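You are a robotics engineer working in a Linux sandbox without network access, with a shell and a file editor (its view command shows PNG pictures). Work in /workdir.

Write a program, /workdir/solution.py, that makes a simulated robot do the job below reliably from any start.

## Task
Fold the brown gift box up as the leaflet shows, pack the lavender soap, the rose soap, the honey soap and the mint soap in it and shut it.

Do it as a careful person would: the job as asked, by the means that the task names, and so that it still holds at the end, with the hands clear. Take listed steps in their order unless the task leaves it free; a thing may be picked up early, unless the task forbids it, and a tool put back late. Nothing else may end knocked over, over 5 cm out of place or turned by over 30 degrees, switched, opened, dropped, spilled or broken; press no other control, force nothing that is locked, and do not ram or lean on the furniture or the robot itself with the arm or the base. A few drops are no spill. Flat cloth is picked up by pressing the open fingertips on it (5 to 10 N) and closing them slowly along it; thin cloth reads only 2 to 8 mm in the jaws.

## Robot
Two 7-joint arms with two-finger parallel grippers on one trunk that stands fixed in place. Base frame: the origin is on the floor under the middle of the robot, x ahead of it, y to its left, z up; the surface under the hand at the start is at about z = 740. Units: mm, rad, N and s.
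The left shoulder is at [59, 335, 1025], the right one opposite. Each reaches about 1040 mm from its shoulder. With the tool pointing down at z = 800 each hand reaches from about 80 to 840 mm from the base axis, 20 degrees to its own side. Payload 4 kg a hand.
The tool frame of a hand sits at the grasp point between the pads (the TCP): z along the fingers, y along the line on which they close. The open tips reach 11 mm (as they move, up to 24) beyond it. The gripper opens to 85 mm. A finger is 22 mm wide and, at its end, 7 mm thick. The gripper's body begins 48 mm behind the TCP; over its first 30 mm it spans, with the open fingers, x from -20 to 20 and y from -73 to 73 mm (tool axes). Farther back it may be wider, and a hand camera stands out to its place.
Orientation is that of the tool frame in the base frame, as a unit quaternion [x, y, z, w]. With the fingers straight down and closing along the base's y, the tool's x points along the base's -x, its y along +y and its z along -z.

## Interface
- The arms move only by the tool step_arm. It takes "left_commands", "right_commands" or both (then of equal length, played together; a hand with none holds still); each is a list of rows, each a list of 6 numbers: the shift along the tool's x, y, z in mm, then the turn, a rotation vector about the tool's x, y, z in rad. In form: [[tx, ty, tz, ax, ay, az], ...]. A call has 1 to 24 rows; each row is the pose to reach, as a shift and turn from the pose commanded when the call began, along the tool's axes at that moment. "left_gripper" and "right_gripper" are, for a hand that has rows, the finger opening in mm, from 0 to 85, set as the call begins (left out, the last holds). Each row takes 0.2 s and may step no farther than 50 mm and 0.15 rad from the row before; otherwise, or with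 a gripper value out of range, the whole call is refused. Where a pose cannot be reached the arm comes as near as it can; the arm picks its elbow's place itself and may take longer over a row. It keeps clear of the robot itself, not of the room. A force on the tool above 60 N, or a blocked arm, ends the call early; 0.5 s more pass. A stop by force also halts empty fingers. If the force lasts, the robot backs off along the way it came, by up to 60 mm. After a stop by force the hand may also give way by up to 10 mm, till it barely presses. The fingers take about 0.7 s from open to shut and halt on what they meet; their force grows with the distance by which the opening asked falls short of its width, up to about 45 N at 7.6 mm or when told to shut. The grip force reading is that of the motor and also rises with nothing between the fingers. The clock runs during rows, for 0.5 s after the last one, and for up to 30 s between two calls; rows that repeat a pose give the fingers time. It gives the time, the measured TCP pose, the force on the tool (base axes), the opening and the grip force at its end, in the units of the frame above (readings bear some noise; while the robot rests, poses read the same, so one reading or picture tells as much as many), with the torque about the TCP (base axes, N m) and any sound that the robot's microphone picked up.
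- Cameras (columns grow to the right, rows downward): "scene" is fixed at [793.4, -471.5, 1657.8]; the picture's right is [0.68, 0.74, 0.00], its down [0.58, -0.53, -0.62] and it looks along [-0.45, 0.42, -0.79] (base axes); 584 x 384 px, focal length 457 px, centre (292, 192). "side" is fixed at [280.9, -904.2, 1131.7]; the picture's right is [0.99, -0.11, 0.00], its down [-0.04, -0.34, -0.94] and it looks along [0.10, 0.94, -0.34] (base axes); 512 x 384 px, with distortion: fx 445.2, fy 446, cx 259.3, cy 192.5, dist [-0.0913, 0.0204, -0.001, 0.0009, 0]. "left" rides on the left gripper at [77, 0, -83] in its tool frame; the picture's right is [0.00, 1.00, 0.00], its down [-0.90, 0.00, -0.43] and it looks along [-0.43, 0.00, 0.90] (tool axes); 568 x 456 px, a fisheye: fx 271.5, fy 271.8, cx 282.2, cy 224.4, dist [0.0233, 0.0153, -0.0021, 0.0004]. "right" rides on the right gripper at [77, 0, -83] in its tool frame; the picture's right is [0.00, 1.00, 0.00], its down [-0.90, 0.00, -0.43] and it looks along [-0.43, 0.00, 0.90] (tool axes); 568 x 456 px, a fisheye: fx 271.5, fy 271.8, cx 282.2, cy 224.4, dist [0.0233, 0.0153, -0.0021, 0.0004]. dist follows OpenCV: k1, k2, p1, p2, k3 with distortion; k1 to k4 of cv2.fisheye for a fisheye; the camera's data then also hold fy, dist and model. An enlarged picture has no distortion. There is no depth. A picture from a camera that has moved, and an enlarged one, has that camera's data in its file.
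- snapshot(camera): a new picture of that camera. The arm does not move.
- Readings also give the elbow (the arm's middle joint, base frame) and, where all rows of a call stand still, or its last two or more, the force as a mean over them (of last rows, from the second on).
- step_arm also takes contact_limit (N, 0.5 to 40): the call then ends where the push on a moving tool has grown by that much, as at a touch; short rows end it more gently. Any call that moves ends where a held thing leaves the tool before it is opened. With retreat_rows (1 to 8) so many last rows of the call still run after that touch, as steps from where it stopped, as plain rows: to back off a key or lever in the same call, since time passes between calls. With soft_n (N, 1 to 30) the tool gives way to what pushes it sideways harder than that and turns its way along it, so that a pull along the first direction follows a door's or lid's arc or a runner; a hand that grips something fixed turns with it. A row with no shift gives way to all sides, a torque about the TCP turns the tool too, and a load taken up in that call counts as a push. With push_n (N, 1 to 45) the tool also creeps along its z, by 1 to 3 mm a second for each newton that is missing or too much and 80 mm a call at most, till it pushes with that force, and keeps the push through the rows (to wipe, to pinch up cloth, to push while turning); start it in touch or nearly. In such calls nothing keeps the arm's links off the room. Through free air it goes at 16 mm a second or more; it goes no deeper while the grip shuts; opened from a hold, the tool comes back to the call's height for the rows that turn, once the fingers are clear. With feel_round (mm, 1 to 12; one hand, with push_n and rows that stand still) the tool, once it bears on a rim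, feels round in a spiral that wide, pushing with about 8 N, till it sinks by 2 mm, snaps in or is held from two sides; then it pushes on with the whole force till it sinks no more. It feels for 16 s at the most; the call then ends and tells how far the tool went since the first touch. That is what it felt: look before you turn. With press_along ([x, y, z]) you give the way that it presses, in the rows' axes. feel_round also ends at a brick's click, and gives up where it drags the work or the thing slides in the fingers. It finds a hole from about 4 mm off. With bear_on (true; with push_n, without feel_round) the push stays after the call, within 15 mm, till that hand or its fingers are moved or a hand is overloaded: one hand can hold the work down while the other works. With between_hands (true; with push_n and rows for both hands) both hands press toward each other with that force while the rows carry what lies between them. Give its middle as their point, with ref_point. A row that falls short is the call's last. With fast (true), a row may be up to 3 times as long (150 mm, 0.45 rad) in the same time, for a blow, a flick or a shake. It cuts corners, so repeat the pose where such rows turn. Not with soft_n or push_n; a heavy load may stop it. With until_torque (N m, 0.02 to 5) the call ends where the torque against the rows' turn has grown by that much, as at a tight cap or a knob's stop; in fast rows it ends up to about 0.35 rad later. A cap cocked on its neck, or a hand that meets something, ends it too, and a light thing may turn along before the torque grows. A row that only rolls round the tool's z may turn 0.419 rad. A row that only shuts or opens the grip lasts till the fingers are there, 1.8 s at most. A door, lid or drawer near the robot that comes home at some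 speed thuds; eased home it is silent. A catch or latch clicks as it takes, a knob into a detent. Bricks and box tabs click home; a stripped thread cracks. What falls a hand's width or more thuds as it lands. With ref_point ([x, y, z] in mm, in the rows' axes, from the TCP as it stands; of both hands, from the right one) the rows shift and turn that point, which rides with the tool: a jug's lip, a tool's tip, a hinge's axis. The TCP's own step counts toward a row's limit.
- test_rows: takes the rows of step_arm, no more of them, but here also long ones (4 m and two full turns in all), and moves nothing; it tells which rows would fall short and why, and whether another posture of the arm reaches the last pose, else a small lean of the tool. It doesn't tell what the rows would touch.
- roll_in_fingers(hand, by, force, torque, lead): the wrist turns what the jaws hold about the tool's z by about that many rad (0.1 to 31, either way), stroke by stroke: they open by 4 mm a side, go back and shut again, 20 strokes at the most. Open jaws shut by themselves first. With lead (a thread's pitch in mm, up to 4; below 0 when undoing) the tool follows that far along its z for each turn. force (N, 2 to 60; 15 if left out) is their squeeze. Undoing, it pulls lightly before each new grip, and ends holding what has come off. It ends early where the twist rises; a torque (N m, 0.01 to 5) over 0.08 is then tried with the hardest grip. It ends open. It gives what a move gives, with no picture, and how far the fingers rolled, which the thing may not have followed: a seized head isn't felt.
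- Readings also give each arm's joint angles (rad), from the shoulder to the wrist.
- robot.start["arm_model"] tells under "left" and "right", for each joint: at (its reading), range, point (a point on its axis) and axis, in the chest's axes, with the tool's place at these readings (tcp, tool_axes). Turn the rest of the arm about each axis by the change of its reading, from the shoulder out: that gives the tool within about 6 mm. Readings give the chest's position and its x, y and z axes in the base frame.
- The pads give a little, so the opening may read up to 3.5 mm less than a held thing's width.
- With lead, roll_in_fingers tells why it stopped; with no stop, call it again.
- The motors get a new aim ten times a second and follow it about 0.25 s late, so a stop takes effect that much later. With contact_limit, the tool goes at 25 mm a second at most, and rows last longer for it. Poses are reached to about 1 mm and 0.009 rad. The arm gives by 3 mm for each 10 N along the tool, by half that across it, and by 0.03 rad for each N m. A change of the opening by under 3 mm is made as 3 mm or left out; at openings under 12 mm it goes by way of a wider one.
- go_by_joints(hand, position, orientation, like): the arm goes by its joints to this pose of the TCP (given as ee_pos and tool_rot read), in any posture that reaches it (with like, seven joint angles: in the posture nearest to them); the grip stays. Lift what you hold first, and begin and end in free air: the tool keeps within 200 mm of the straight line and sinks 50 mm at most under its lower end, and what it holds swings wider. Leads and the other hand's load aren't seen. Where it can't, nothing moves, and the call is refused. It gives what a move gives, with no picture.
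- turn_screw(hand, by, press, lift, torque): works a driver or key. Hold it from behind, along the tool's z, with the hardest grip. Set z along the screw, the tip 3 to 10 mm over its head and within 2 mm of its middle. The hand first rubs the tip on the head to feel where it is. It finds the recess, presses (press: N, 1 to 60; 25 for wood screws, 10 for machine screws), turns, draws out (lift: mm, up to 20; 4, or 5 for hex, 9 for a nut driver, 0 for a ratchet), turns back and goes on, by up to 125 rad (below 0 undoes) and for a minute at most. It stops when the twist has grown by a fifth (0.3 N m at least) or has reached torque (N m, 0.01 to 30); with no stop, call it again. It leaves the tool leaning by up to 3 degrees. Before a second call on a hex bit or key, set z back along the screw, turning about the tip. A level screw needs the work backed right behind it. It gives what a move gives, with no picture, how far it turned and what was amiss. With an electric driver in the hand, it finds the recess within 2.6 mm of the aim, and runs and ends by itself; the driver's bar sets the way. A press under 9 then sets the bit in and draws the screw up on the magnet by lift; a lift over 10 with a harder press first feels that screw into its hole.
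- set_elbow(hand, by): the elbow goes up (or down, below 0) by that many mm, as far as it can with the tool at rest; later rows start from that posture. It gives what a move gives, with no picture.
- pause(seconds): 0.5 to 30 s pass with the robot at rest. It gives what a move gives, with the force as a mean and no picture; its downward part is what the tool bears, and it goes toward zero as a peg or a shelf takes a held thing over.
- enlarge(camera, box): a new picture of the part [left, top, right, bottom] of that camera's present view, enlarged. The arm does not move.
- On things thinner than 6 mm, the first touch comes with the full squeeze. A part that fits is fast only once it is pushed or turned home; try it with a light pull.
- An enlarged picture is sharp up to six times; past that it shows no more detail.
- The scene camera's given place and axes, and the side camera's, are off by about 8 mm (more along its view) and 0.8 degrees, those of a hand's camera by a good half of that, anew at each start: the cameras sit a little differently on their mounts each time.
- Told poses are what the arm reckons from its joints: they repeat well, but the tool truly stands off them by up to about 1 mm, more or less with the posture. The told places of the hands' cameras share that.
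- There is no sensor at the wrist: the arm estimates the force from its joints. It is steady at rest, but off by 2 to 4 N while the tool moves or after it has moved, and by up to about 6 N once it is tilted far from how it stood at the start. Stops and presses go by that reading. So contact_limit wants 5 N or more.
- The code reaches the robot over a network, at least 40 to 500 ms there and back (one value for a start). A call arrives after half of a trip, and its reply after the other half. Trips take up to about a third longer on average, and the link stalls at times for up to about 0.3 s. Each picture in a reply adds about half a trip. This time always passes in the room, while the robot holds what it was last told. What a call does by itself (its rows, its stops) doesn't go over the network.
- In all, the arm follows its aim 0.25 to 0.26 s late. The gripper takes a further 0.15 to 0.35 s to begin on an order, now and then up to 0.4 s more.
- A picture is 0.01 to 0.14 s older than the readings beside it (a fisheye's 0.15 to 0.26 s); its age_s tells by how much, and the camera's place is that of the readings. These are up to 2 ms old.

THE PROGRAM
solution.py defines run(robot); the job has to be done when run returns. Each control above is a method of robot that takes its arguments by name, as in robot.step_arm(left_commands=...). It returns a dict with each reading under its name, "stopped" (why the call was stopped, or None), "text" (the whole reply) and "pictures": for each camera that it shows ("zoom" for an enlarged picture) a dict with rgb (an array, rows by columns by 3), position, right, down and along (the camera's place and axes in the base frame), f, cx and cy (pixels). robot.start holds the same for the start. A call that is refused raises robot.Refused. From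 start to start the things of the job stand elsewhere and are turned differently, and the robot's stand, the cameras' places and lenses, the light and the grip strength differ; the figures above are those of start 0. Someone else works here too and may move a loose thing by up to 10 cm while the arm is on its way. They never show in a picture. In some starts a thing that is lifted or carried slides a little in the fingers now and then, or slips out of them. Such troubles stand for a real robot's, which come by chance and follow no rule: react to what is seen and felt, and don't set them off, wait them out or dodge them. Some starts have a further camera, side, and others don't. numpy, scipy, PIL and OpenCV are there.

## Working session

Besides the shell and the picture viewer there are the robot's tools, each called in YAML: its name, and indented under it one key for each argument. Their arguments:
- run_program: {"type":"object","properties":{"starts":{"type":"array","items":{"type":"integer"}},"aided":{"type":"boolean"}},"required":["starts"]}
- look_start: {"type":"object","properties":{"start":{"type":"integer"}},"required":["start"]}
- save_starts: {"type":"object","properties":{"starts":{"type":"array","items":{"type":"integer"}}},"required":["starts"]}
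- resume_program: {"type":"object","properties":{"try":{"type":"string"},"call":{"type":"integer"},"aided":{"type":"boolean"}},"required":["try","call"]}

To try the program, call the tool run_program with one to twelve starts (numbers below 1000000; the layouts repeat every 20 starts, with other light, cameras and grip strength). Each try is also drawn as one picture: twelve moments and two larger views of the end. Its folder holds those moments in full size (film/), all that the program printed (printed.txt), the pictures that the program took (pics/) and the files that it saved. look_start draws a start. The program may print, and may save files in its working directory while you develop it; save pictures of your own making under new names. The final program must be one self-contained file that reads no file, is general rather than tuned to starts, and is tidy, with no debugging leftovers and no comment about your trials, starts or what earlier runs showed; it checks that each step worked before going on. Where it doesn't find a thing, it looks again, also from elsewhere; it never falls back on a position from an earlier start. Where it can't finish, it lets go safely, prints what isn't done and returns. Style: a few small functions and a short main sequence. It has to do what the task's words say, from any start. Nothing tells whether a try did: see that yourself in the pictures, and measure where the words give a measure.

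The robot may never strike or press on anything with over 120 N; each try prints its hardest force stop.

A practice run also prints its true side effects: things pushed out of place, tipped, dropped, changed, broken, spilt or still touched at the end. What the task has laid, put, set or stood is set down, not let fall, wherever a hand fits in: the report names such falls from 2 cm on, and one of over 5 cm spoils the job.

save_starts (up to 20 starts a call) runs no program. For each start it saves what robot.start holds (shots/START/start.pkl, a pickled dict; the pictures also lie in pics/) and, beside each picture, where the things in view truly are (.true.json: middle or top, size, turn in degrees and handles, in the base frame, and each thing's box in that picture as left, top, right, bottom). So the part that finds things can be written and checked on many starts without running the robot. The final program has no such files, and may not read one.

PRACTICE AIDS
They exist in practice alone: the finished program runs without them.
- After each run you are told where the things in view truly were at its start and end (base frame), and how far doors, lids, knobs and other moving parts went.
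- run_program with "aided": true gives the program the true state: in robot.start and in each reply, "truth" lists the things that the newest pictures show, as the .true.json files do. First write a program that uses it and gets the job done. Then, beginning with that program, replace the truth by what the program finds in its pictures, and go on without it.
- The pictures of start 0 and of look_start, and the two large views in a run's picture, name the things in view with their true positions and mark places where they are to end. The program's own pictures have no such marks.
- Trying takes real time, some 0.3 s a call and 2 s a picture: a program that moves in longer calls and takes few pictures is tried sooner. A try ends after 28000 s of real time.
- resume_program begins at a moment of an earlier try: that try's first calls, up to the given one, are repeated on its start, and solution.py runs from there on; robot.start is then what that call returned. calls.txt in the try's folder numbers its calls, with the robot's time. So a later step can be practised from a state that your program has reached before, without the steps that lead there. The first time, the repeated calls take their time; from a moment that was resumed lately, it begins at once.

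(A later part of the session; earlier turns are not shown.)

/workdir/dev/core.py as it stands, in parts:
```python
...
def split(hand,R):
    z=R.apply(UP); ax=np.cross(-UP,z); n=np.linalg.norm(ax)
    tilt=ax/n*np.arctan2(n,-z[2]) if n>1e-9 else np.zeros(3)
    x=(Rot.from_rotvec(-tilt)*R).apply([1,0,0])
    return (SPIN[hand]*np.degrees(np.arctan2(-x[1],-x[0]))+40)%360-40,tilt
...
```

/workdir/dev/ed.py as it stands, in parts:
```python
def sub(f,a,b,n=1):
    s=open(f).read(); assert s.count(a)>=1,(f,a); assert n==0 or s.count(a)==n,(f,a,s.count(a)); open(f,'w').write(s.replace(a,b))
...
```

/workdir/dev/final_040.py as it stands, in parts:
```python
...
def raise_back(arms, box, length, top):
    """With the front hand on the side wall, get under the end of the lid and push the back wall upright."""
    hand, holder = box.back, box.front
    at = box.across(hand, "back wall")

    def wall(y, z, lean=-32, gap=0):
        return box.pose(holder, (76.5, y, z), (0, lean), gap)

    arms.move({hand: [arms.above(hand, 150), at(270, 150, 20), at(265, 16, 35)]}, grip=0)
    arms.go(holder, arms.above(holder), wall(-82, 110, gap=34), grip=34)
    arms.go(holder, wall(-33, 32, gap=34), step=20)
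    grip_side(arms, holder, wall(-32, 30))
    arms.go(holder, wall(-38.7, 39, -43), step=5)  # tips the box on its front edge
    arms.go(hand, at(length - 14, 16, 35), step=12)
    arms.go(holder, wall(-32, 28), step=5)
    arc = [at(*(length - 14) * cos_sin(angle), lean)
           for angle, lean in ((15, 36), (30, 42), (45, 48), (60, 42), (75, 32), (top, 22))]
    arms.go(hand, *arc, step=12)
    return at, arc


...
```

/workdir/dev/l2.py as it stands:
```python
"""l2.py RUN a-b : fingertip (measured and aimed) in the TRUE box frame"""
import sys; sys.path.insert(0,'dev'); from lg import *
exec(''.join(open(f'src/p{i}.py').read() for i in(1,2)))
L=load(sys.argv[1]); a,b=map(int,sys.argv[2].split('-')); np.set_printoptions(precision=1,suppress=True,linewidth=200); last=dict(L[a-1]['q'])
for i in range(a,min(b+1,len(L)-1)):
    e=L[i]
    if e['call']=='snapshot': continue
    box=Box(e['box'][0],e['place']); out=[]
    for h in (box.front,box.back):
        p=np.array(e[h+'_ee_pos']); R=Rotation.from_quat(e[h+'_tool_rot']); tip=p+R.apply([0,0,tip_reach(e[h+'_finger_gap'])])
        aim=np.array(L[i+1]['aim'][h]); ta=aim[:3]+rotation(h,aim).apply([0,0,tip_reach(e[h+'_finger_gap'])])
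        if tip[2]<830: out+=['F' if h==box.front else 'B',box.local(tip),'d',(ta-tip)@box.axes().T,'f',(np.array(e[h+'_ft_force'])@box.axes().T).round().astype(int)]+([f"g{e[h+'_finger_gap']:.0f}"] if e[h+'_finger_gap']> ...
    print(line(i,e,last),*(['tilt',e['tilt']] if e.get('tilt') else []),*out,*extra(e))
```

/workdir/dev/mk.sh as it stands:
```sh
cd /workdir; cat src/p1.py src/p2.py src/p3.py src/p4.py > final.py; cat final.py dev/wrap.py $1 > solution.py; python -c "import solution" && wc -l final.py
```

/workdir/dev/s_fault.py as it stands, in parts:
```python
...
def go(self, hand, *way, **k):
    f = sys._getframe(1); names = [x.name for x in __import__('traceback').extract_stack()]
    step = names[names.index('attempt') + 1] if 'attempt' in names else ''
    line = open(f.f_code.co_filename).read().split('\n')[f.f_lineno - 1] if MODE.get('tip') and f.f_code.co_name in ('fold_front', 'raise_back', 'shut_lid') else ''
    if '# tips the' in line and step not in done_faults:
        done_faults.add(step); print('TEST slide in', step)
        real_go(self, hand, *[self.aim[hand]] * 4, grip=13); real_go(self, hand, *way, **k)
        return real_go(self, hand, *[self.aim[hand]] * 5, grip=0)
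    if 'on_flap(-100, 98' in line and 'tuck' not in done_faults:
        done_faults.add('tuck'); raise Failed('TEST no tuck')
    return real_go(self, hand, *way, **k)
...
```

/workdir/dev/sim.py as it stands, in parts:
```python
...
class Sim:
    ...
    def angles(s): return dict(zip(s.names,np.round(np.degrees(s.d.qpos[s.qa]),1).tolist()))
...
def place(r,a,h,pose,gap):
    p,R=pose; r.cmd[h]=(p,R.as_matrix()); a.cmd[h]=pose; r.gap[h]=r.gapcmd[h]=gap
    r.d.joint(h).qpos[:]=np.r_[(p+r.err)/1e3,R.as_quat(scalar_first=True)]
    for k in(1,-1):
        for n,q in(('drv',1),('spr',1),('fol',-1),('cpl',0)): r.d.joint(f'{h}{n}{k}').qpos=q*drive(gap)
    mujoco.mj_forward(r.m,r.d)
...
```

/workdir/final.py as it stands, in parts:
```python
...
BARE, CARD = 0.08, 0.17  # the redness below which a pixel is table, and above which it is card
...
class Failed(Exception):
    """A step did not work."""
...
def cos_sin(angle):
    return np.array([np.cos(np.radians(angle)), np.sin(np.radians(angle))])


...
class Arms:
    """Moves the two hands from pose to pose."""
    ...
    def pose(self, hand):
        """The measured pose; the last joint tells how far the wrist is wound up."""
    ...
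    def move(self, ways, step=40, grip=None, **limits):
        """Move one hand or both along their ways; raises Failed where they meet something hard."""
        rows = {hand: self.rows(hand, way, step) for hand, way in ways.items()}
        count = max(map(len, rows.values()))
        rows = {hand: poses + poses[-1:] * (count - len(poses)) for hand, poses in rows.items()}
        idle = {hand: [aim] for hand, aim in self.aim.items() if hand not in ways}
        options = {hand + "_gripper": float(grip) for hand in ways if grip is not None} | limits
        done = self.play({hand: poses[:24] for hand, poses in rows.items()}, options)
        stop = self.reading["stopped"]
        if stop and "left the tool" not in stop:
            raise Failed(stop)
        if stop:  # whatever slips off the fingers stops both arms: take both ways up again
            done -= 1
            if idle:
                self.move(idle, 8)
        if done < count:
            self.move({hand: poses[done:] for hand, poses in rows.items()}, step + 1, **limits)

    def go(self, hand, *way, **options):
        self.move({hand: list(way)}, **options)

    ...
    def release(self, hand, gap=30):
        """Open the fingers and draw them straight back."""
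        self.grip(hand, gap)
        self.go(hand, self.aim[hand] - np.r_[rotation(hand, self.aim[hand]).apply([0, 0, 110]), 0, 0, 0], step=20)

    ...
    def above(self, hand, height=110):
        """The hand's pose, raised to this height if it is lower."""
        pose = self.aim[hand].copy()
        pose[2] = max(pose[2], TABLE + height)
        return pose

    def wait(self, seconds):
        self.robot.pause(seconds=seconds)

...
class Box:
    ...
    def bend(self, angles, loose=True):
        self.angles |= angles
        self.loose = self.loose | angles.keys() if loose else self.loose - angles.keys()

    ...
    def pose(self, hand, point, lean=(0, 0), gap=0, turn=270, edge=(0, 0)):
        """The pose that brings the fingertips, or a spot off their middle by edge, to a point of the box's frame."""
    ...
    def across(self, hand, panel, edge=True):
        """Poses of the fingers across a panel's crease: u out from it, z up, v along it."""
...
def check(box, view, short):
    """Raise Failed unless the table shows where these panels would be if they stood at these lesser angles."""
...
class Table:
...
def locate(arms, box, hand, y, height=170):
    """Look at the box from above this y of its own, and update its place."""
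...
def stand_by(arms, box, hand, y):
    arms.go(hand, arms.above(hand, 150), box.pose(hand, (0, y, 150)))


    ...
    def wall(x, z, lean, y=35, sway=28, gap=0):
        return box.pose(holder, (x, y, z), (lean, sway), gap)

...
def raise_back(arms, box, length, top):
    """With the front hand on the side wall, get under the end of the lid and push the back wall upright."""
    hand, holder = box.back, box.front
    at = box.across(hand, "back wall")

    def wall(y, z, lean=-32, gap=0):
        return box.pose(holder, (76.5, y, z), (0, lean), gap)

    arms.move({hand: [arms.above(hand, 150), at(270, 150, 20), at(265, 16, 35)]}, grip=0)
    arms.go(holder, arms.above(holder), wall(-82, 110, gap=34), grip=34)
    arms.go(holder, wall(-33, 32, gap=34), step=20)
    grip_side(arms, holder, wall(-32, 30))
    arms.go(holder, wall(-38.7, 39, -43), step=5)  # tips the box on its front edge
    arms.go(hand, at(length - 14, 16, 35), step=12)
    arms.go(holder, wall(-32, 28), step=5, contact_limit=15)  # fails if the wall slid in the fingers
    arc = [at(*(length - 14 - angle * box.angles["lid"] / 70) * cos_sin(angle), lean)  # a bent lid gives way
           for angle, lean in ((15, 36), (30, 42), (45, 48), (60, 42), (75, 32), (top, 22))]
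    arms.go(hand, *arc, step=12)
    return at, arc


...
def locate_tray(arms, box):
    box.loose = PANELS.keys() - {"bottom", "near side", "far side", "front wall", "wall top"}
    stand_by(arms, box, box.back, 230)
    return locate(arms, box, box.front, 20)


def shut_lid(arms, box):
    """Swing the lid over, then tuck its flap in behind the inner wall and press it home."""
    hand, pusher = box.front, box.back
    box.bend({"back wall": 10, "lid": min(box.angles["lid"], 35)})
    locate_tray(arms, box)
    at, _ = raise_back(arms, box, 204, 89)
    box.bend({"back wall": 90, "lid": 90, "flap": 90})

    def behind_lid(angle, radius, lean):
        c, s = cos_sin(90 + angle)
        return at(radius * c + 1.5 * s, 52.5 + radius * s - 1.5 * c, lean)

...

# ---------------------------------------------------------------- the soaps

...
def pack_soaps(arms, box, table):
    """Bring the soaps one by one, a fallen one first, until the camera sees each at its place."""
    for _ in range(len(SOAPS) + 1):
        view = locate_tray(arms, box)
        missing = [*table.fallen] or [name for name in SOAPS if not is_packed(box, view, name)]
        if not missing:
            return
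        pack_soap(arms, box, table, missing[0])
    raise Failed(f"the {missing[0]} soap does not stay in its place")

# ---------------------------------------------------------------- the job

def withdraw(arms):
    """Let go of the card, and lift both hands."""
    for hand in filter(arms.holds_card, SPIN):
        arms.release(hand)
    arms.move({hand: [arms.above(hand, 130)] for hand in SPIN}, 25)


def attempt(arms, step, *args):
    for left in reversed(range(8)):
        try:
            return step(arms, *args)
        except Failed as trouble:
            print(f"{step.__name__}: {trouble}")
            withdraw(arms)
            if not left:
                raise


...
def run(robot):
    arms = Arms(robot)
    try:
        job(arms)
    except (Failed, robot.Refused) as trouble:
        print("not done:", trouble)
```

View /workdir/runs/042_start42/film.png

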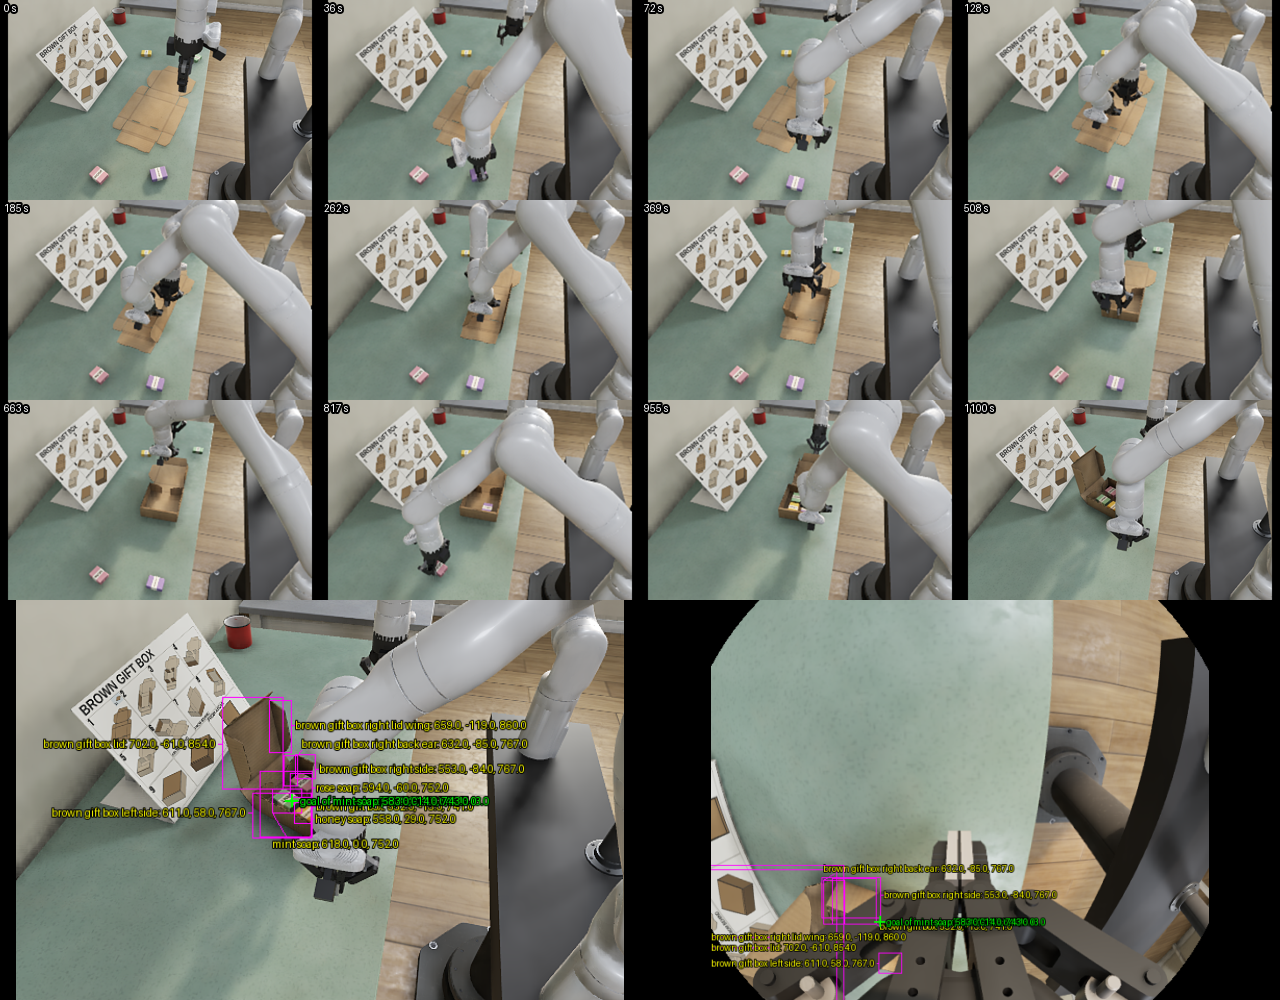

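```bash
cd /workdir && python dev/l2.py 042_start42 548-570; echo; python dev/l2.py 042_start47 545-563; tail -8 runs/042_start47/calls.txt | cut -c1-400
```

```text
548 976s shut_lid:837 
549 978s shut_lid:838 lid=60
550 980s shut_lid:839 
551 981s shut_lid:840 bw=87 lid=71
552 984s shut_lid:841 Rbe=99 Lbe=97 bw=89 lid=69 B [  0.7 105.1  37.6] d [ 0.2  0.5 -0.3] f [ 1 -1  1]
553 986s shut_lid:842 bw=91 lid=65 B [-0.5 91.8 37.9] d [ 0.5 -0.1 -0.6] f [0 0 0]
554 987s withdraw:1038 lid=63
555 988s stand_by:530 
556 992s locate:515 lid=55 flap=43
557 994s locate:516 
559 998s raise_back:744  B [358.3  25.6   8.9] d [ 0.1 -0.8  0.8] f [ 0 -1 -1]
560 1000s raise_back:745 lid=36 flap=51 B [378.9 -39.7   9.2] d [-0.  0.  0.] f [-1 -2  0] stopped in row 4 (left hand): the held thing left the tool; the commanded pose is now the measured one
561 1001s raise_back:745  B [379.1 -39.6   9.2] d [-0.1  0.1  0.5] f [-1 -2  0]
562 1002s raise_back:745  B [379.  -39.6   9.1] d [0.1 0.1 0.6] f [ 0 -2 -1]
563 1004s raise_back:746 top=89 in=90 bw=46 F [-26.8 -84.1  43.5] d [ -2.    1.2 -10.7] f [ 4 -2 14] g42 B [367.8 -93.7   9.3] d [-0.3  0.3  0.4] f [-1 -2 -1]
564 1005s grip_side:616  F [-23.9 -87.1  37.3] d [-2.9  0.4 -5.6] f [ 2 -2 11] g43 B [369.2 -97.4   9.3] d [-0.1  0.3  0.4] f [-1 -2 -1]
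565 1006s withdraw:1038  F [-25.1 -86.3  75.6] d [0. 0. 0.] f [ 2  1 -1] g12 B [370.1 -96.5  56.1] d [0. 0. 0.] f [ 0 -1 -1] stopped in row 3 (left hand): the held thing left the tool; the commanded pose is now the measured one
566 1008s withdraw:1038 
567 1010s stand_by:530 
568 1012s locate:515 
569 1013s locate:516 

545 964s raise_back:744  right hand out of reach, approached as far as the arm can: row 1 (row 1: joint 4 at its end (1 is at the shoulder); short by 33.0 mm and 0.07 rad)
546 965s raise_back:744  right hand out of reach, approached as far as the arm can: row 1 (row 1: joint 4 at its end (1 is at the shoulder); short by 33.0 mm and 0.07 rad)
547 966s raise_back:744  right hand out of reach, approached as far as the arm can: row 1 (row 1: joint 4 at its end (1 is at the shoulder); short by 33.0 mm and 0.07 rad)
548 966s raise_back:744  right hand out of reach, approached as far as the arm can: row 1 (row 1: joint 4 at its end (1 is at the shoulder); short by 33.0 mm and 0.07 rad)
549 967s raise_back:744  right hand out of reach, approached as far as the arm can: row 1 (row 1: joint 4 at its end (1 is at the shoulder); short by 33.0 mm and 0.07 rad)
550 968s raise_back:744  right hand out of reach, approached as far as the arm can: row 1 (row 1: joint 4 at its end (1 is at the shoulder); short by 33.0 mm and 0.07 rad)
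551 969s raise_back:744  right hand out of reach, approached as far as the arm can: row 1 (row 1: joint 4 at its end (1 is at the shoulder); short by 33.0 mm and 0.07 rad)
552 970s raise_back:744  right hand out of reach, approached as far as the arm can: row 1 (row 1: joint 4 at its end (1 is at the shoulder); short by 33.0 mm and 0.07 rad)
553 970s raise_back:744  right hand out of reach, approached as far as the arm can: row 1 (row 1: joint 4 at its end (1 is at the shoulder); short by 33.0 mm and 0.07 rad)
554 971s raise_back:744  right hand out of reach, approached as far as the arm can: row 1 (row 1: joint 4 at its end (1 is at the shoulder); short by 33.0 mm and 0.07 rad)
555 972s raise_back:744  right hand out of reach, approached as far as the arm can: row 1 (row 1: joint 4 at its end (1 is at the shoulder); short by 33.0 mm and 0.07 rad)
556 973s raise_back:744  right hand out of reach, approached as far as the arm can: row 1 (row 1: joint 4 at its end (1 is at the shoulder); short by 33.0 mm and 0.07 rad)
557 974s raise_back:744  right hand out of reach, approached as far as the arm can: row 1 (row 1: joint 4 at its end (1 is at the shoulder); short by 33.0 mm and 0.07 rad)
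558 974s raise_back:744  right hand out of reach, approached as far as the arm can: row 1 (row 1: joint 4 at its end (1 is at the shoulder); short by 33.0 mm and 0.07 rad)
559 975s raise_back:744  right hand out of reach, approached as far as the arm can: row 1 (row 1: joint 4 at its end (1 is at the shoulder); short by 33.0 mm and 0.07 rad)
560 976s raise_back:744  right hand out of reach, approached as far as the arm can: row 1 (row 1: joint 4 at its end (1 is at the shoulder); short by 33.0 mm and 0.07 rad)
561 977s raise_back:744  right hand out of reach, approached as far as the arm can: row 1 (row 1: joint 4 at its end (1 is at the shoulder); short by 33.0 mm and 0.07 rad)
555 972.1 s step_arm
556 972.9 s step_arm
557 973.7 s step_arm
558 974.5 s step_arm
559 975.3 s step_arm
560 976.1 s step_arm
561 976.9 s step_arm
562 977.7 s step_arm
```

```bash
cd /workdir && cat src/p2.py
```

```text
# ---------------------------------------------------------------- the box

def mirrored(*half):
    """An outline that is the same on both sides of x = 0."""
    return np.vstack([half, np.multiply(half, (-1, 1))[::-1]])


def strip(x, y0, y1):
    return mirrored((x, y0), (x, y1))


def cut_blank():
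    """Each panel of the flat blank: its parent, a point of its crease, the way out from there, its outline."""
    panels = {
        "bottom": (None, (0, 0), (0, 0), strip(76.5, -81.6, 81.5)),
        "front wall": ("bottom", (0, -81.6), (0, -1), strip(78, -81.6, -132.8)),
        "wall top": ("front wall", (0, -132.8), (0, -1), strip(73.5, -132.8, -139.6)),
        "inner wall": ("wall top", (0, -139.6), (0, -1), mirrored(
            (73.6, -139.6), (71.2, -188.4), (59, -188.4), (57, -191.7), (27, -191.7), (25, -188.4))),
        "back wall": ("bottom", (0, 81.5), (0, 1), strip(76.5, 81.5, 132.5)),
        "lid": ("back wall", (0, 132.5), (0, 1), strip(72.5, 132.5, 285.6)),
        "flap": ("lid", (0, 285.6), (0, 1), mirrored((67.3, 285.6), (55.8, 328.7)))}
    wall = [(76.5, -78.3), (127.8, -78.3), (127.8, 78.2), (76.5, 78.2)]
    front_ear = [(79.4, -78.3), (125.7, -78.3), (125.7, -118), (115.7, -138.4), (79.4, -138.4)]
    back_ear = [(80, 78.2), (125.7, 78.2), (125.7, 116), (116, 136.5), (80, 136.5)]
    wing = [(72, 139.5), (80, 140.5), (90, 147), (101, 159), (109, 173), (115.3, 187), (115.3, 262.3), (72, 280)]
    for side, x in SIDES.items():
        panels[side + " side"] = ("bottom", (76.5 * x, 0), (x, 0), np.multiply(wall, (x, 1)))
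        panels[side + " front ear"] = (side + " side", (0, -78.3), (0, -1), np.multiply(front_ear, (x, 1)))
        panels[side + " back ear"] = (side + " side", (0, 78.2), (0, 1), np.multiply(back_ear, (x, 1)))
        panels[side + " wing"] = ("lid", (72 * x, 205), (x, 0), np.multiply(wing, (x, 1)))
    return panels


PANELS = cut_blank()


class Box:
    """Where the box lies (x, y and skew), how far it is folded, and which hand works at which end."""

    def __init__(self, front, place):
        self.front, self.back = front, other_hand(front)
        self.place = np.array(place, float)
        self.angles = dict.fromkeys(PANELS, 0.0)
        self.loose = set()  # panels whose angle is only known roughly

    def bend(self, angles, loose=True):
        self.angles |= angles
        self.loose = self.loose | angles.keys() if loose else self.loose - angles.keys()

    def sure(self, panel="bottom"):
        """The panels whose place is known exactly."""
        below = [self.sure(child) for child in PANELS if PANELS[child][0] == panel]
        return set() if panel in self.loose else {panel}.union(*below)

    def axes(self):
        c, s = cos_sin(self.place[2])
        return np.array([[-c, -s, 0], np.multiply([s, -c, 0], SPIN[self.front]), UP])

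    def world(self, points):
        return np.asarray(points) @ self.axes() + [*self.place[:2], TABLE]

    def local(self, points):
        return (np.asarray(points) - [*self.place[:2], TABLE]) @ self.axes().T

    def end(self, hand):
        """The sign of y at this hand's end of the box."""
        return 1 if hand == self.back else -1

    def pose(self, hand, point, lean=(0, 0), gap=0, turn=270, edge=(0, 0)):
        """The pose that brings the fingertips, or a spot off their middle by edge, to a point of the box's frame."""
        x, y, _ = self.axes()
        about_y, about_x = Rotation.from_rotvec([np.cross(UP, x) * lean[0], np.cross(UP, y) * lean[1]], degrees=True)
        leaning = about_y * about_x
        tilt = Rotation.align_vectors(leaning.apply(UP), UP)[0]
        turn += SPIN[hand] * (self.place[2] + (tilt.inv() * leaning).as_rotvec(degrees=True)[2])
        tcp = self.world(point) - leaning.apply([*edge, -tip_reach(gap)] @ self.axes())
        return np.r_[tcp, min(turn, LAST_TURN), tilt.as_rotvec(degrees=True)[:2]]

    def across(self, hand, panel, edge=True):
        """Poses of the fingers across a panel's crease: u out from it, z up, v along it."""
        crease, out = map(np.array, PANELS[panel][1:3])
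        along = np.abs(out[::-1])

        def at(u, z, lean=2, v=0, sway=0, gap=0):
            point = [*(crease + u * out + v * along), z]
            face = gap / 2 if gap else np.multiply((-6.3, -11), edge)  # the outer pad, or the shut fingers' flank
            return self.pose(hand, point, lean * out + sway * along, gap, edge=out * face)
        return at

    def rim(self, panel):
        """Points round a panel, on its two faces, as it is folded now."""
        corners = np.array(PANELS[panel][3], float)
        ring = np.vstack([np.linspace(a, b, int(np.linalg.norm(b - a) / 5) + 1, endpoint=False)
                          for a, b in zip(corners, np.roll(corners, -1, axis=0))])
        points = np.vstack([np.c_[ring, np.full(len(ring), z)] for z in (0, 3)])
        while panel:
            parent, crease, out, _ = PANELS[panel]
            fold = Rotation.from_rotvec(np.cross([*out, 0], UP) * self.angles[panel], degrees=True)
            points = fold.apply(points - [*crease, 1.5]) + [*crease, 1.5]
            panel = parent
        return points.reshape(2, -1, 3)

    def footprint(self, above=-9):
        """The x and y of the points round all panels that stand above this height."""
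        points = np.vstack([self.rim(panel)[0] for panel in PANELS])
        return self.world(points[points[:, 2] > above])[:, :2]


# ---------------------------------------------------------------- seeing

class View:
    """A hand camera's picture; its colours are redness, blueness and brightness, relative to the table's."""

    def __init__(self, picture, mount):
        self.picture, self.mount = picture, mount
        red, green, blue = cv2.split(np.log(cv2.GaussianBlur(picture["rgb"].astype(np.float32), (0, 0), 0.8) + 1))
        colours = np.dstack([red - green, blue - green, green])
        lit = green > np.log(45)
        ahead = colours[:290][lit[:290]]  # the fingers fill the rows below
        table = np.median(ahead[ahead[:, 0] < np.percentile(ahead[:, 0], 8) + 0.07], axis=0)
        self.colours = np.where(lit[..., None], colours - table, np.nan)

    def pixels(self, points):
        p = self.picture
        rays = (points.reshape(-1, 3) - p["position"]) @ np.transpose([p["right"], p["down"], p["along"]])
        x, y, z = Rotation.from_rotvec(self.mount[3:], degrees=True).apply(rays - self.mount[:3]).T
        off = np.hypot(x, y) + 1e-9
        angle = np.arctan2(off, z)
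        scale = angle * np.polyval([*p["dist"][::-1], 1], angle ** 2) / off
        return np.c_[p["cx"] + p["f"] * scale * x, p["cy"] + p["fy"] * scale * y].reshape(*points.shape[:-1], 2)

    def colour(self, pixels, channel=0):
        """NaN where the picture is dark or ends."""
        return map_coordinates(self.colours[..., channel], pixels.T[::-1], order=1, cval=np.nan).T


def table_grid(cell, x=(150, 950), y=(-650, 650), height=0):
    xs, ys = np.meshgrid(np.arange(*x, cell), np.arange(*y, cell), indexing="ij")
    return np.dstack([xs, ys, np.full(xs.shape, TABLE + height)])


def covered(box, view):
    """The pixels that the box takes up."""
    cover = np.zeros(view.colours.shape[:2], np.uint8)
    for panel in PANELS:
        for face in view.pixels(box.world(box.rim(panel))):
            cv2.fillPoly(cover, [np.round(face * 8).astype(np.int32)], 1, shift=3)
    return cover


def silhouette(box, view):
    """The points of the sure panels' rims that stand against the table: in the box's frame, in the picture,
    and their outward directions there."""
    found = []
    for panel in sorted(box.sure()):
        rim = box.rim(panel)
        faces = view.pixels(box.world(rim))
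        middle = faces.mean(axis=0)
        outward = (np.roll(middle, 1, axis=0) - np.roll(middle, -1, axis=0))[:, ::-1] * [1, -1]
        outward *= np.sign(np.sum(outward * (middle - middle.mean(axis=0))))
        outward /= np.linalg.norm(outward, axis=1, keepdims=True) + 1e-9
        outer = np.argmax(np.sum(faces * outward, axis=2), axis=0), np.arange(len(middle))
        found.append(np.c_[rim[outer], faces[outer], outward])
    cover = covered(box, view)
    points, pixels, outward = np.split(np.vstack(found), [3, 5], axis=1)
    clear = sum(map_coordinates(cover, (pixels + d * outward).T[::-1], order=0, cval=1) for d in (3, 7)) == 0
    return points[clear], pixels[clear], outward[clear]


def card_edges(box, view, reach):
    """Where card meets table in the picture, within reach pixels of the rims of the panels that are not loose."""
    points, pixels, outward = silhouette(box, view)
    shifts = np.arange(-reach - 3, reach + 3.1, 0.25)
    red = view.colour(pixels[:, None] + shifts[:, None] * outward[:, None])
    inside, outside = red[:, :-24], red[:, 24:]
    crossing = (inside > CARD) & (outside < BARE) & (red[:, 12:-12] > (inside + outside) / 2)
    last = crossing.shape[1] - 1 - np.argmax(crossing[:, ::-1], axis=1)
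    seen = crossing.any(axis=1) & ~crossing[:, -1]
    return points[seen], (pixels + (shifts[last + 12, None] + 0.125) * outward)[seen], outward[seen]


def fit_box(box, views, mounts=()):
    """Fit the box's place, and these camera mounts, to the card's edges; tells whether they pin it down."""
    def misses(values):
        box.place = values[:3].copy()
        for mount, part in zip(mounts, values[3:].reshape(-1, 6)):
            mount[:] = part
        return np.concatenate([np.sum((view.pixels(box.world(points)) - pixels) * outward, axis=1)
                               for view, (points, pixels, outward) in zip(views, edges)]
                              + [mount / [4, 4, 8, 0.4, 0.4, 0.4] for mount in mounts] + [(values[:3] - start) / 30])

    start = box.place.copy()
    for reach in (18, 12, 6, 3):
        edges = [card_edges(box, view, reach) for view in views]
        fit = least_squares(misses, np.concatenate([box.place, *mounts]), loss="cauchy", f_scale=reach / 5)
        misses(fit.x)
    doubt = np.sqrt(np.diag(np.linalg.inv(fit.jac[:, :3].T @ fit.jac[:, :3])))
    return doubt.max() < 1.5 and min(card_share(box, view) for view in views) > 0.88


def card_share(box, view):
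    """How much of the box's outline is card rather than table, just inside its edge."""
    _, pixels, outward = silhouette(box, view)
    red = view.colour(pixels - 3 * outward)
    return (np.sum(red > CARD) + 1) / (np.sum(red > CARD) + np.sum(red < BARE) + 1)


def check(box, view, short):
    """Raise Failed unless the table shows where these panels would be if they stood at these lesser angles."""
    probe = deepcopy(box)
    probe.bend(short)
    red = view.colours[covered(probe, view) > cv2.dilate(covered(box, view), np.ones((7, 7), np.uint8)), 0]
    if np.sum(red > CARD) >= np.sum(red < BARE):
        raise Failed(f"the {min(short)} is not folded far enough")


def is_packed(box, view, name):
    """Whether the soap's white band, which is bluer than card, shows at its place in the box."""
    band = box.world([(*np.add(SLOTS[name], (x, y)), 22) for x in range(-12, 13, 2) for y in range(-6, 7, 2)])
    return np.mean(view.colour(view.pixels(band), 1) > -0.06) > 0.5


def best_match(chart, grid, shapes, turns):
    """The best (score, x, y, turn) for weighted polygons on a chart of the table."""
    cell = grid[1, 0, 0] - grid[0, 0, 0]
    half = int(max(np.linalg.norm(corners, axis=1).max() for corners, _ in shapes) / cell) + 1
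    padded = np.pad(chart.astype(np.float32), half)
    matches = []
    for turn in turns:
        c, s = cos_sin(turn)
        pattern = np.zeros((2 * half + 1,) * 2, np.float32)
        for corners, weight in shapes:
            cv2.fillPoly(pattern, [np.round((corners @ [[s, c], [c, -s]] / cell + half) * 8).astype(np.int32)], weight,
                         shift=3)
        pattern /= np.where(pattern > 0, pattern[pattern > 0].sum(), -pattern[pattern < 0].sum())
        _, score, _, (column, row) = cv2.minMaxLoc(cv2.matchTemplate(padded, pattern, cv2.TM_CCORR))
        matches.append((score, *grid[row, column, :2], turn))
    return max(matches)


def search_box(box, views, turns):
    """Roughly where the box lies and by how much it is turned from its last skew, from its outline alone."""
    grid = table_grid(4)
    red = np.array([view.colour(view.pixels(grid)) for view in views])
    chart = np.where((red < BARE).any(axis=0), -1, (red > CARD).any(axis=0))
    eye = views[0].picture["position"]
    rims = [box.world(box.rim(panel)[0]) for panel in PANELS]
    shadows = [(eye + (rim - eye) * (eye[2] - TABLE) / (eye[2] - rim[:, 2:]))[:, :2] - box.place[:2] for rim in rims]
    margins = [(shadow + 16 * cos_sin(way), -1) for shadow in shadows for way in range(0, 360, 45)]
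    return best_match(chart, grid, margins + [(shadow, 1) for shadow in shadows], turns)[1:]


def soap_chart(name, views, grid):
    """How like this soap's colour each point of the grid is, against the table round it."""
    colour, spread = SOAPS[name]
    likeness = []
    for view in views:
        colours = np.dstack([view.colour(view.pixels(grid), channel) for channel in range(3)])
        table = np.where(colours[..., :1] < CARD, np.clip(colours * 200 + 128.5, 0, 255), 128).astype(np.uint8)
        around = cv2.medianBlur(table, int(55 / (grid[1, 0, 0] - grid[0, 0, 0])) * 2 + 1) / 200 - 0.64
        likeness.append(np.exp(-np.sum(((colours - around - colour) / spread) ** 2, axis=2) / 2))
    return np.nansum(likeness, axis=0) / np.maximum(np.isfinite(likeness).sum(axis=0), 1)


def find_soap(name, views, area=(2.5,), lies=LIES[:1]):
    """The [x, y, direction, width, height] of a soap's top, told by its colour and white band; None if unseen."""
    matches = []
    for length, width, height in lies:
        grid = table_grid(*area, height=height)
        x, y = length / 2 - 0.5, width / 2 - 0.5
        parts = [(x + 10, y + 10, -1), (x, y, 1)] + [(9, y, -2)] * (length == 55)
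        shapes = [(strip(x, -y, y), weight) for x, y, weight in parts]
        score, *place = best_match(soap_chart(name, views, grid), grid, shapes, range(0, 180, 3))
        matches.append((score * (width / 40) ** 0.3, *place, width, height))  # a small face also fits into a large one
    score, *place = max(matches)
    return place if score > SOAP_SEEN * min(6 / len(views), 1) else None


class Table:
    """What lies round the box: the table's near edge, things that the hands must avoid, and the soaps."""

    def __init__(self, views, box):
        self.box, self.grid = box, table_grid(4)
        found = {name: find_soap(name, views) for name in SOAPS}
        self.soaps = {name: np.array(place) for name, place in found.items() if place}
        self.fallen = set()  # soaps that may lie anyhow
        free = (np.array([view.colour(view.pixels(self.grid)) for view in views]) < BARE).any(axis=0)
        free = cv2.morphologyEx(free.astype(np.uint8), cv2.MORPH_OPEN, np.ones((5, 5), np.uint8)) > 0
        self.edge = np.median(self.grid[np.argmax(free, axis=0), 0, 0])
        flat = box.local(self.grid)[..., :2]
        for _, _, _, corners in PANELS.values():
            free |= np.all((flat > np.min(corners, axis=0) - 9) & (flat < np.max(corners, axis=0) + 9), axis=2)
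        for soap in self.soaps.values():
            free |= np.linalg.norm(self.grid[..., :2] - soap[:2], axis=2) < 44
        free = cv2.morphologyEx(free.astype(np.uint8), cv2.MORPH_CLOSE, np.ones((7, 7), np.uint8)) > 0
        self.distance = 4 * distance_transform_edt(free | (self.grid[..., 0] < self.edge + 60))

    def room(self, points):
        """How far these points are from anything that is not box or soap."""
        cells = (np.asarray(points)[..., :2] - self.grid[0, 0, :2]) / 4
        return map_coordinates(self.distance, cells.T, order=1, mode="nearest").T
```

```bash
cd /workdir && python dev/l2.py 042_start47 520-546 | cut -c1-260; sed -n 240,250p src/p3.py; grep -n "def rows" -A10 src/p1.py
```

```text
520 920s raise_back:750  F [ 76.6 -30.5  31.2] d [-0.8  0.2 -3.3] f [ 2 -2  6] g3 B [ -7.2 281.1   9.9] d [-0.1 -0.6 -0.3] f [ 2  0 -1]
521 925s raise_back:753 lid=8 F [ 76.5 -30.3  31.1] d [-0.7  0.  -3.2] f [2 0 4] g3
522 926s raise_back:753  F [ 76.5 -30.3  31.1] d [-0.7  0.  -3.2] f [2 0 4] g3
523 928s shut_lid:835 lid=32 F [ 76.4 -30.4  31.1] d [-0.7  0.1 -3.2] f [ 2 -1  5] g3
524 931s release:153  F [ 75.9 -31.1  31.7] d [-0.8  0.2 -3.2] f [ 1  0 -1] g30
525 932s release:154 bw=91
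526 936s shut_lid:837 
527 938s shut_lid:838 lid=60
528 940s shut_lid:839 lid=62
529 941s shut_lid:840 lid=66
530 944s shut_lid:841  B [ -2.  117.6  37.2] d [ 0.1 -0.1  0.2] f [-1  0  2]
531 945s shut_lid:842  B [-2.2 92.1 37.4] d [ 0.3 -0.5 -0. ] f [1 2 0]
532 947s withdraw:1038 lid=62
533 948s stand_by:530 
534 952s locate:515 lid=54 flap=45
535 953s locate:516 
537 956s raise_back:744  right hand out of reach, approached as far as the arm can: row 7 (row 7: joint 4 at its end (1 is at the shoulder); short by 14.0 mm and 0.017 rad)
538 957s raise_back:744  right hand out of reach, approached as far as the arm can: row 1 (row 1: joint 4 at its end (1 is at the shoulder); short by 37.0 mm and 0.087 rad)
539 958s raise_back:744  right hand out of reach, approached as far as the arm can: row 1 (row 1: joint 4 at its end (1 is at the shoulder); short by 34.0 mm and 0.07 rad)
540 959s raise_back:744  right hand out of reach, approached as far as the arm can: row 1 (row 1: joint 4 at its end (1 is at the shoulder); short by 33.0 mm and 0.07 rad)
541 960s raise_back:744  right hand out of reach, approached as far as the arm can: row 1 (row 1: joint 4 at its end (1 is at the shoulder); short by 33.0 mm and 0.07 rad)
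542 962s raise_back:744  right hand out of reach, approached as far as the arm can: row 1 (row 1: joint 4 at its end (1 is at the shoulder); short by 32.0 mm and 0.07 rad)
543 962s raise_back:744  right hand out of reach, approached as far as the arm can: row 1 (row 1: joint 4 at its end (1 is at the shoulder); short by 33.0 mm and 0.07 rad)
544 963s raise_back:744  right hand out of reach, approached as far as the arm can: row 1 (row 1: joint 4 at its end (1 is at the shoulder); short by 33.0 mm and 0.07 rad)
545 964s raise_back:744  right hand out of reach, approached as far as the arm can: row 1 (row 1: joint 4 at its end (1 is at the shoulder); short by 33.0 mm and 0.07 rad)
546 965s raise_back:744  right hand out of reach, approached as far as the arm can: row 1 (row 1: joint 4 at its end (1 is at the shoulder); short by 33.0 mm and 0.07 rad)
        raise Failed("the tabs do not click home")
    arms.release(holder)
    stand_by(arms, box, hand, -170)
    box.bend({"front wall": 90, "wall top": 90, "inner wall": 90, "near side": 90, "far side": 90}, loose=False)
    box.bend({"near front ear": 90, "far front ear": 90})
    locate(arms, box, holder, 130)


def raise_back(arms, box, length, top):
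    """With the front hand on the side wall, get under the end of the lid and push the back wall upright."""
    hand, holder = box.back, box.front
99:    def rows(self, hand, way, step):
100-        """Cut a way into poses that lie a step apart at the most."""
101-        poses = []
102-        for start, end in zip([self.aim[hand], *way], way):
103-            change = end - start
104-            steps = max(np.linalg.norm(change[:3]) / step, np.linalg.norm(change[3:]) / 8.2, 1)
105-            poses += list(np.linspace(start, end, int(np.ceil(steps)) + 1)[1:])
106-        return poses
107-
108-    def play(self, rows, options):
109-        """One call of step_arm; gives the number of the row at which it ended."""
```

```bash
cd /workdir && cat dev/ed.py && cat > /tmp/e1.py <<'EOF'
exec(open('dev/ed.py').read())
sub(p1, '''        if done < count:
            self.move({hand''', '''        if done < count:  # longer steps get past a row that is out of reach
            if step > 48:
                raise Failed("a hand does not reach that far")
            self.move({hand''')
sub(p2, '''    """Raise Failed unless the table shows where these panels would be if they stood at these lesser angles."""
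''', '''    """The table has to show where these panels would be at these lesser angles; else they are taken to be there."""
''')
sub(p2, '''np.sum(red < BARE):
        raise Failed(f"the {min''', '''np.sum(red < BARE):
        box.bend(short)
        raise Failed(f"the {min''')
sub(p3, '''    arc = [at(*(length - 14 - angle * box.angles["lid"] / 70) * cos_sin(angle), lean)  # a bent lid gives way
''', '''    arc = [at(*(length - 14) * cos_sin(angle), lean)
''')
s = open(p3).read()
a, b = s.index('def shut_lid('), s.index('# ---------------------------------------------------------------- the soaps')
s = s[:a] + '''def behind_lid(box, angle, radius, lean):
    """The back hand's pose against the lid, which leans over by this angle from an upright back wall."""
    c, s = cos_sin(90 + angle)
    return box.across(box.back, "back wall")(radius * c + 1.5 * s, 52.5 + radius * s - 1.5 * c, lean)


def tuck_flap(arms, box):
    """Swing the lid over, push its flap in behind the inner wall and press it home, while the back wall is held."""
    hand, pusher = box.front, box.back
    at = box.across(pusher, "back wall")

    def on_flap(y, z, lean=0):
        return box.pose(hand, (0, y, z), (0, lean), 64, 180, (0, -32))

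    def on_lid(z):
        return box.pose(hand, (0, -50, z), turn=180)

    arms.go(hand, box.pose(hand, (0, -200, 190), turn=180), grip=64)
    arms.go(pusher, behind_lid(box, 50, 115, 25), behind_lid(box, 62, 90, 30), step=8)
    arms.go(hand, on_flap(-125, 160, -15), on_flap(-122, 112, -12))
    arms.go(hand, on_flap(-115, 100, -8), step=8)
    arms.go(pusher, at(30, 110, 30), at(25, 42, 25), step=20)
    arms.go(pusher, at(-4, 42, 25), step=6)
    arms.go(hand, on_flap(-100, 98, -4), on_flap(-88, 92), on_flap(-78, 87), on_flap(-70, 84), on_flap(-66, 83),
            on_flap(-68, 70, -6), on_flap(-71, 60, -10), step=6)
    arms.go(hand, on_flap(-85, 62, -10), on_flap(-90, 130), step=10)
    arms.go(hand, on_lid(130), on_lid(130), on_lid(95), grip=0)
    arms.go(hand, on_lid(50), step=5)
    arms.wait(8)
    arms.go(hand, on_lid(130), step=10)
    arms.go(pusher, at(25, 42, 25), at(30, 130, 25), step=10)


def shut_lid(arms, box):
    if box.angles["back wall"] < 90:
        box.bend({"back wall": 10})
        locate_tray(arms, box)
        raise_back(arms, box, 204, 89)
        arms.go(box.back, behind_lid(box, 15, 128, 25), behind_lid(box, 33, 128, 25), step=10)
        arms.release(box.front)
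    box.bend({"back wall": 90, "lid": 90, "flap": 90})
    tuck_flap(arms, box)
    check(box, locate_tray(arms, box), {"back wall": 0, "lid": 0})
    stand_by(arms, box, box.front, -230)
    check(box, locate(arms, box, box.back, 60), {"lid": 78})


''' + s[b:]
open(p3, 'w').write(s)
sub(p3, '''does not stay in its place")
''', '''does not stay in its place")

''')
sub(p4, '''    for left in reversed(range(8)):
        try:
            return step(arms, *args)
        except Failed as trouble:
            print(f"{step.__name__}: {trouble}")
            withdraw(arms)
            if not left:
                raise
''', '''    for _ in range(8):
        try:
            return step(arms, *args)
        except (Failed, arms.robot.Refused) as trouble:
            print(f"{step.__name__}: {trouble}")
            withdraw(arms)
    raise Failed(f"{step.__name__} and the steps after it are left undone")
''')
sub(p4, '''print("not done:", trouble)''', '''print("The box is not finished:", trouble)''')
EOF
python /tmp/e1.py && sed -i "s/('fold_front', 'raise_back', 'shut_lid')/('fold_front', 'raise_back', 'tuck_flap')/" dev/s_fault.py && sh dev/mk.sh dev/s_fault.py && awk 'length>120' src/*.py; grep -n "does not stay in its place" -A5 final.py; grep -n "^def \|^# ---" final.py | awk -F: '{print $1}' | while read n; do [ "$(sed -n "$((n-2))p" final.py)" != "" ] && [ "$(sed -n "$((n-2))p" final.py | cut -c1-3)" != "# -" ] && echo "blank lines at $n"; done; grep -n "TEST no tuck" -B3 -A3 runs/042_start42/calls.txt; sed -n 510,520p runs/042_start42/calls.txt; python dev/lg.py 042_start47 | grep pack_soaps
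```

```text
def sub(f,a,b,n=1):
    s=open(f).read(); assert s.count(a)>=1,(f,a); assert n==0 or s.count(a)==n,(f,a,s.count(a)); open(f,'w').write(s.replace(a,b))
p1,p2,p3,p4=[f'/workdir/src/p{i}.py' for i in(1,2,3,4)]
1089 final.py
1041:    raise Failed(f"the {missing[0]} soap does not stay in its place")
1042-
1043-
1044-# ---------------------------------------------------------------- the job
1045-
1046-def withdraw(arms):
510 907.2 s step_arm
511 909.1 s step_arm
512 911.2 s step_arm
513 913.6 s step_arm
514 914.8 s pause
515 914.9 s snapshot
516 916.1 s step_arm
517 917.1 s step_arm
518 918.4 s pause
519 918.5 s snapshot
520 921.8 s step_arm
463 813s pack_soaps  | 476 33 -3 err [ 1.7 -1.9 -0.3]
493 0s pack_soaps  | 476 33 -3 err [ 1.6 -1.7 -0. ]
```

```bash
cd /workdir && cat > dev/s_tuck.py <<'EOF'
done_faults = set(); MODE = {}
real_survey, real_go = survey, Arms.go
def survey(arms):
    box, table = real_survey(arms)
    MODE['exc'] = box.place[0] > 590
    return box, table
def go(self, hand, *way, **k):
    f = sys._getframe(1)
    line = open(f.f_code.co_filename).read().split('\n')[f.f_lineno - 1] if f.f_code.co_name == 'tuck_flap' else ''
    if 'on_flap(-100, 98' in line and 'tuck' not in done_faults:
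        done_faults.add('tuck')
        if MODE['exc']: raise Failed('TEST no tuck')
        print('TEST flap left outside'); done_faults.add('skip'); return
    if 'on_flap(-85, 62' in line and 'skip' in done_faults:
        done_faults.discard('skip'); return real_go(self, hand, self.above(hand, 150))
    return real_go(self, hand, *way, **k)
Arms.go = go
EOF
sh dev/mk.sh dev/s_tuck.py
```

```text
1089 final.py
```

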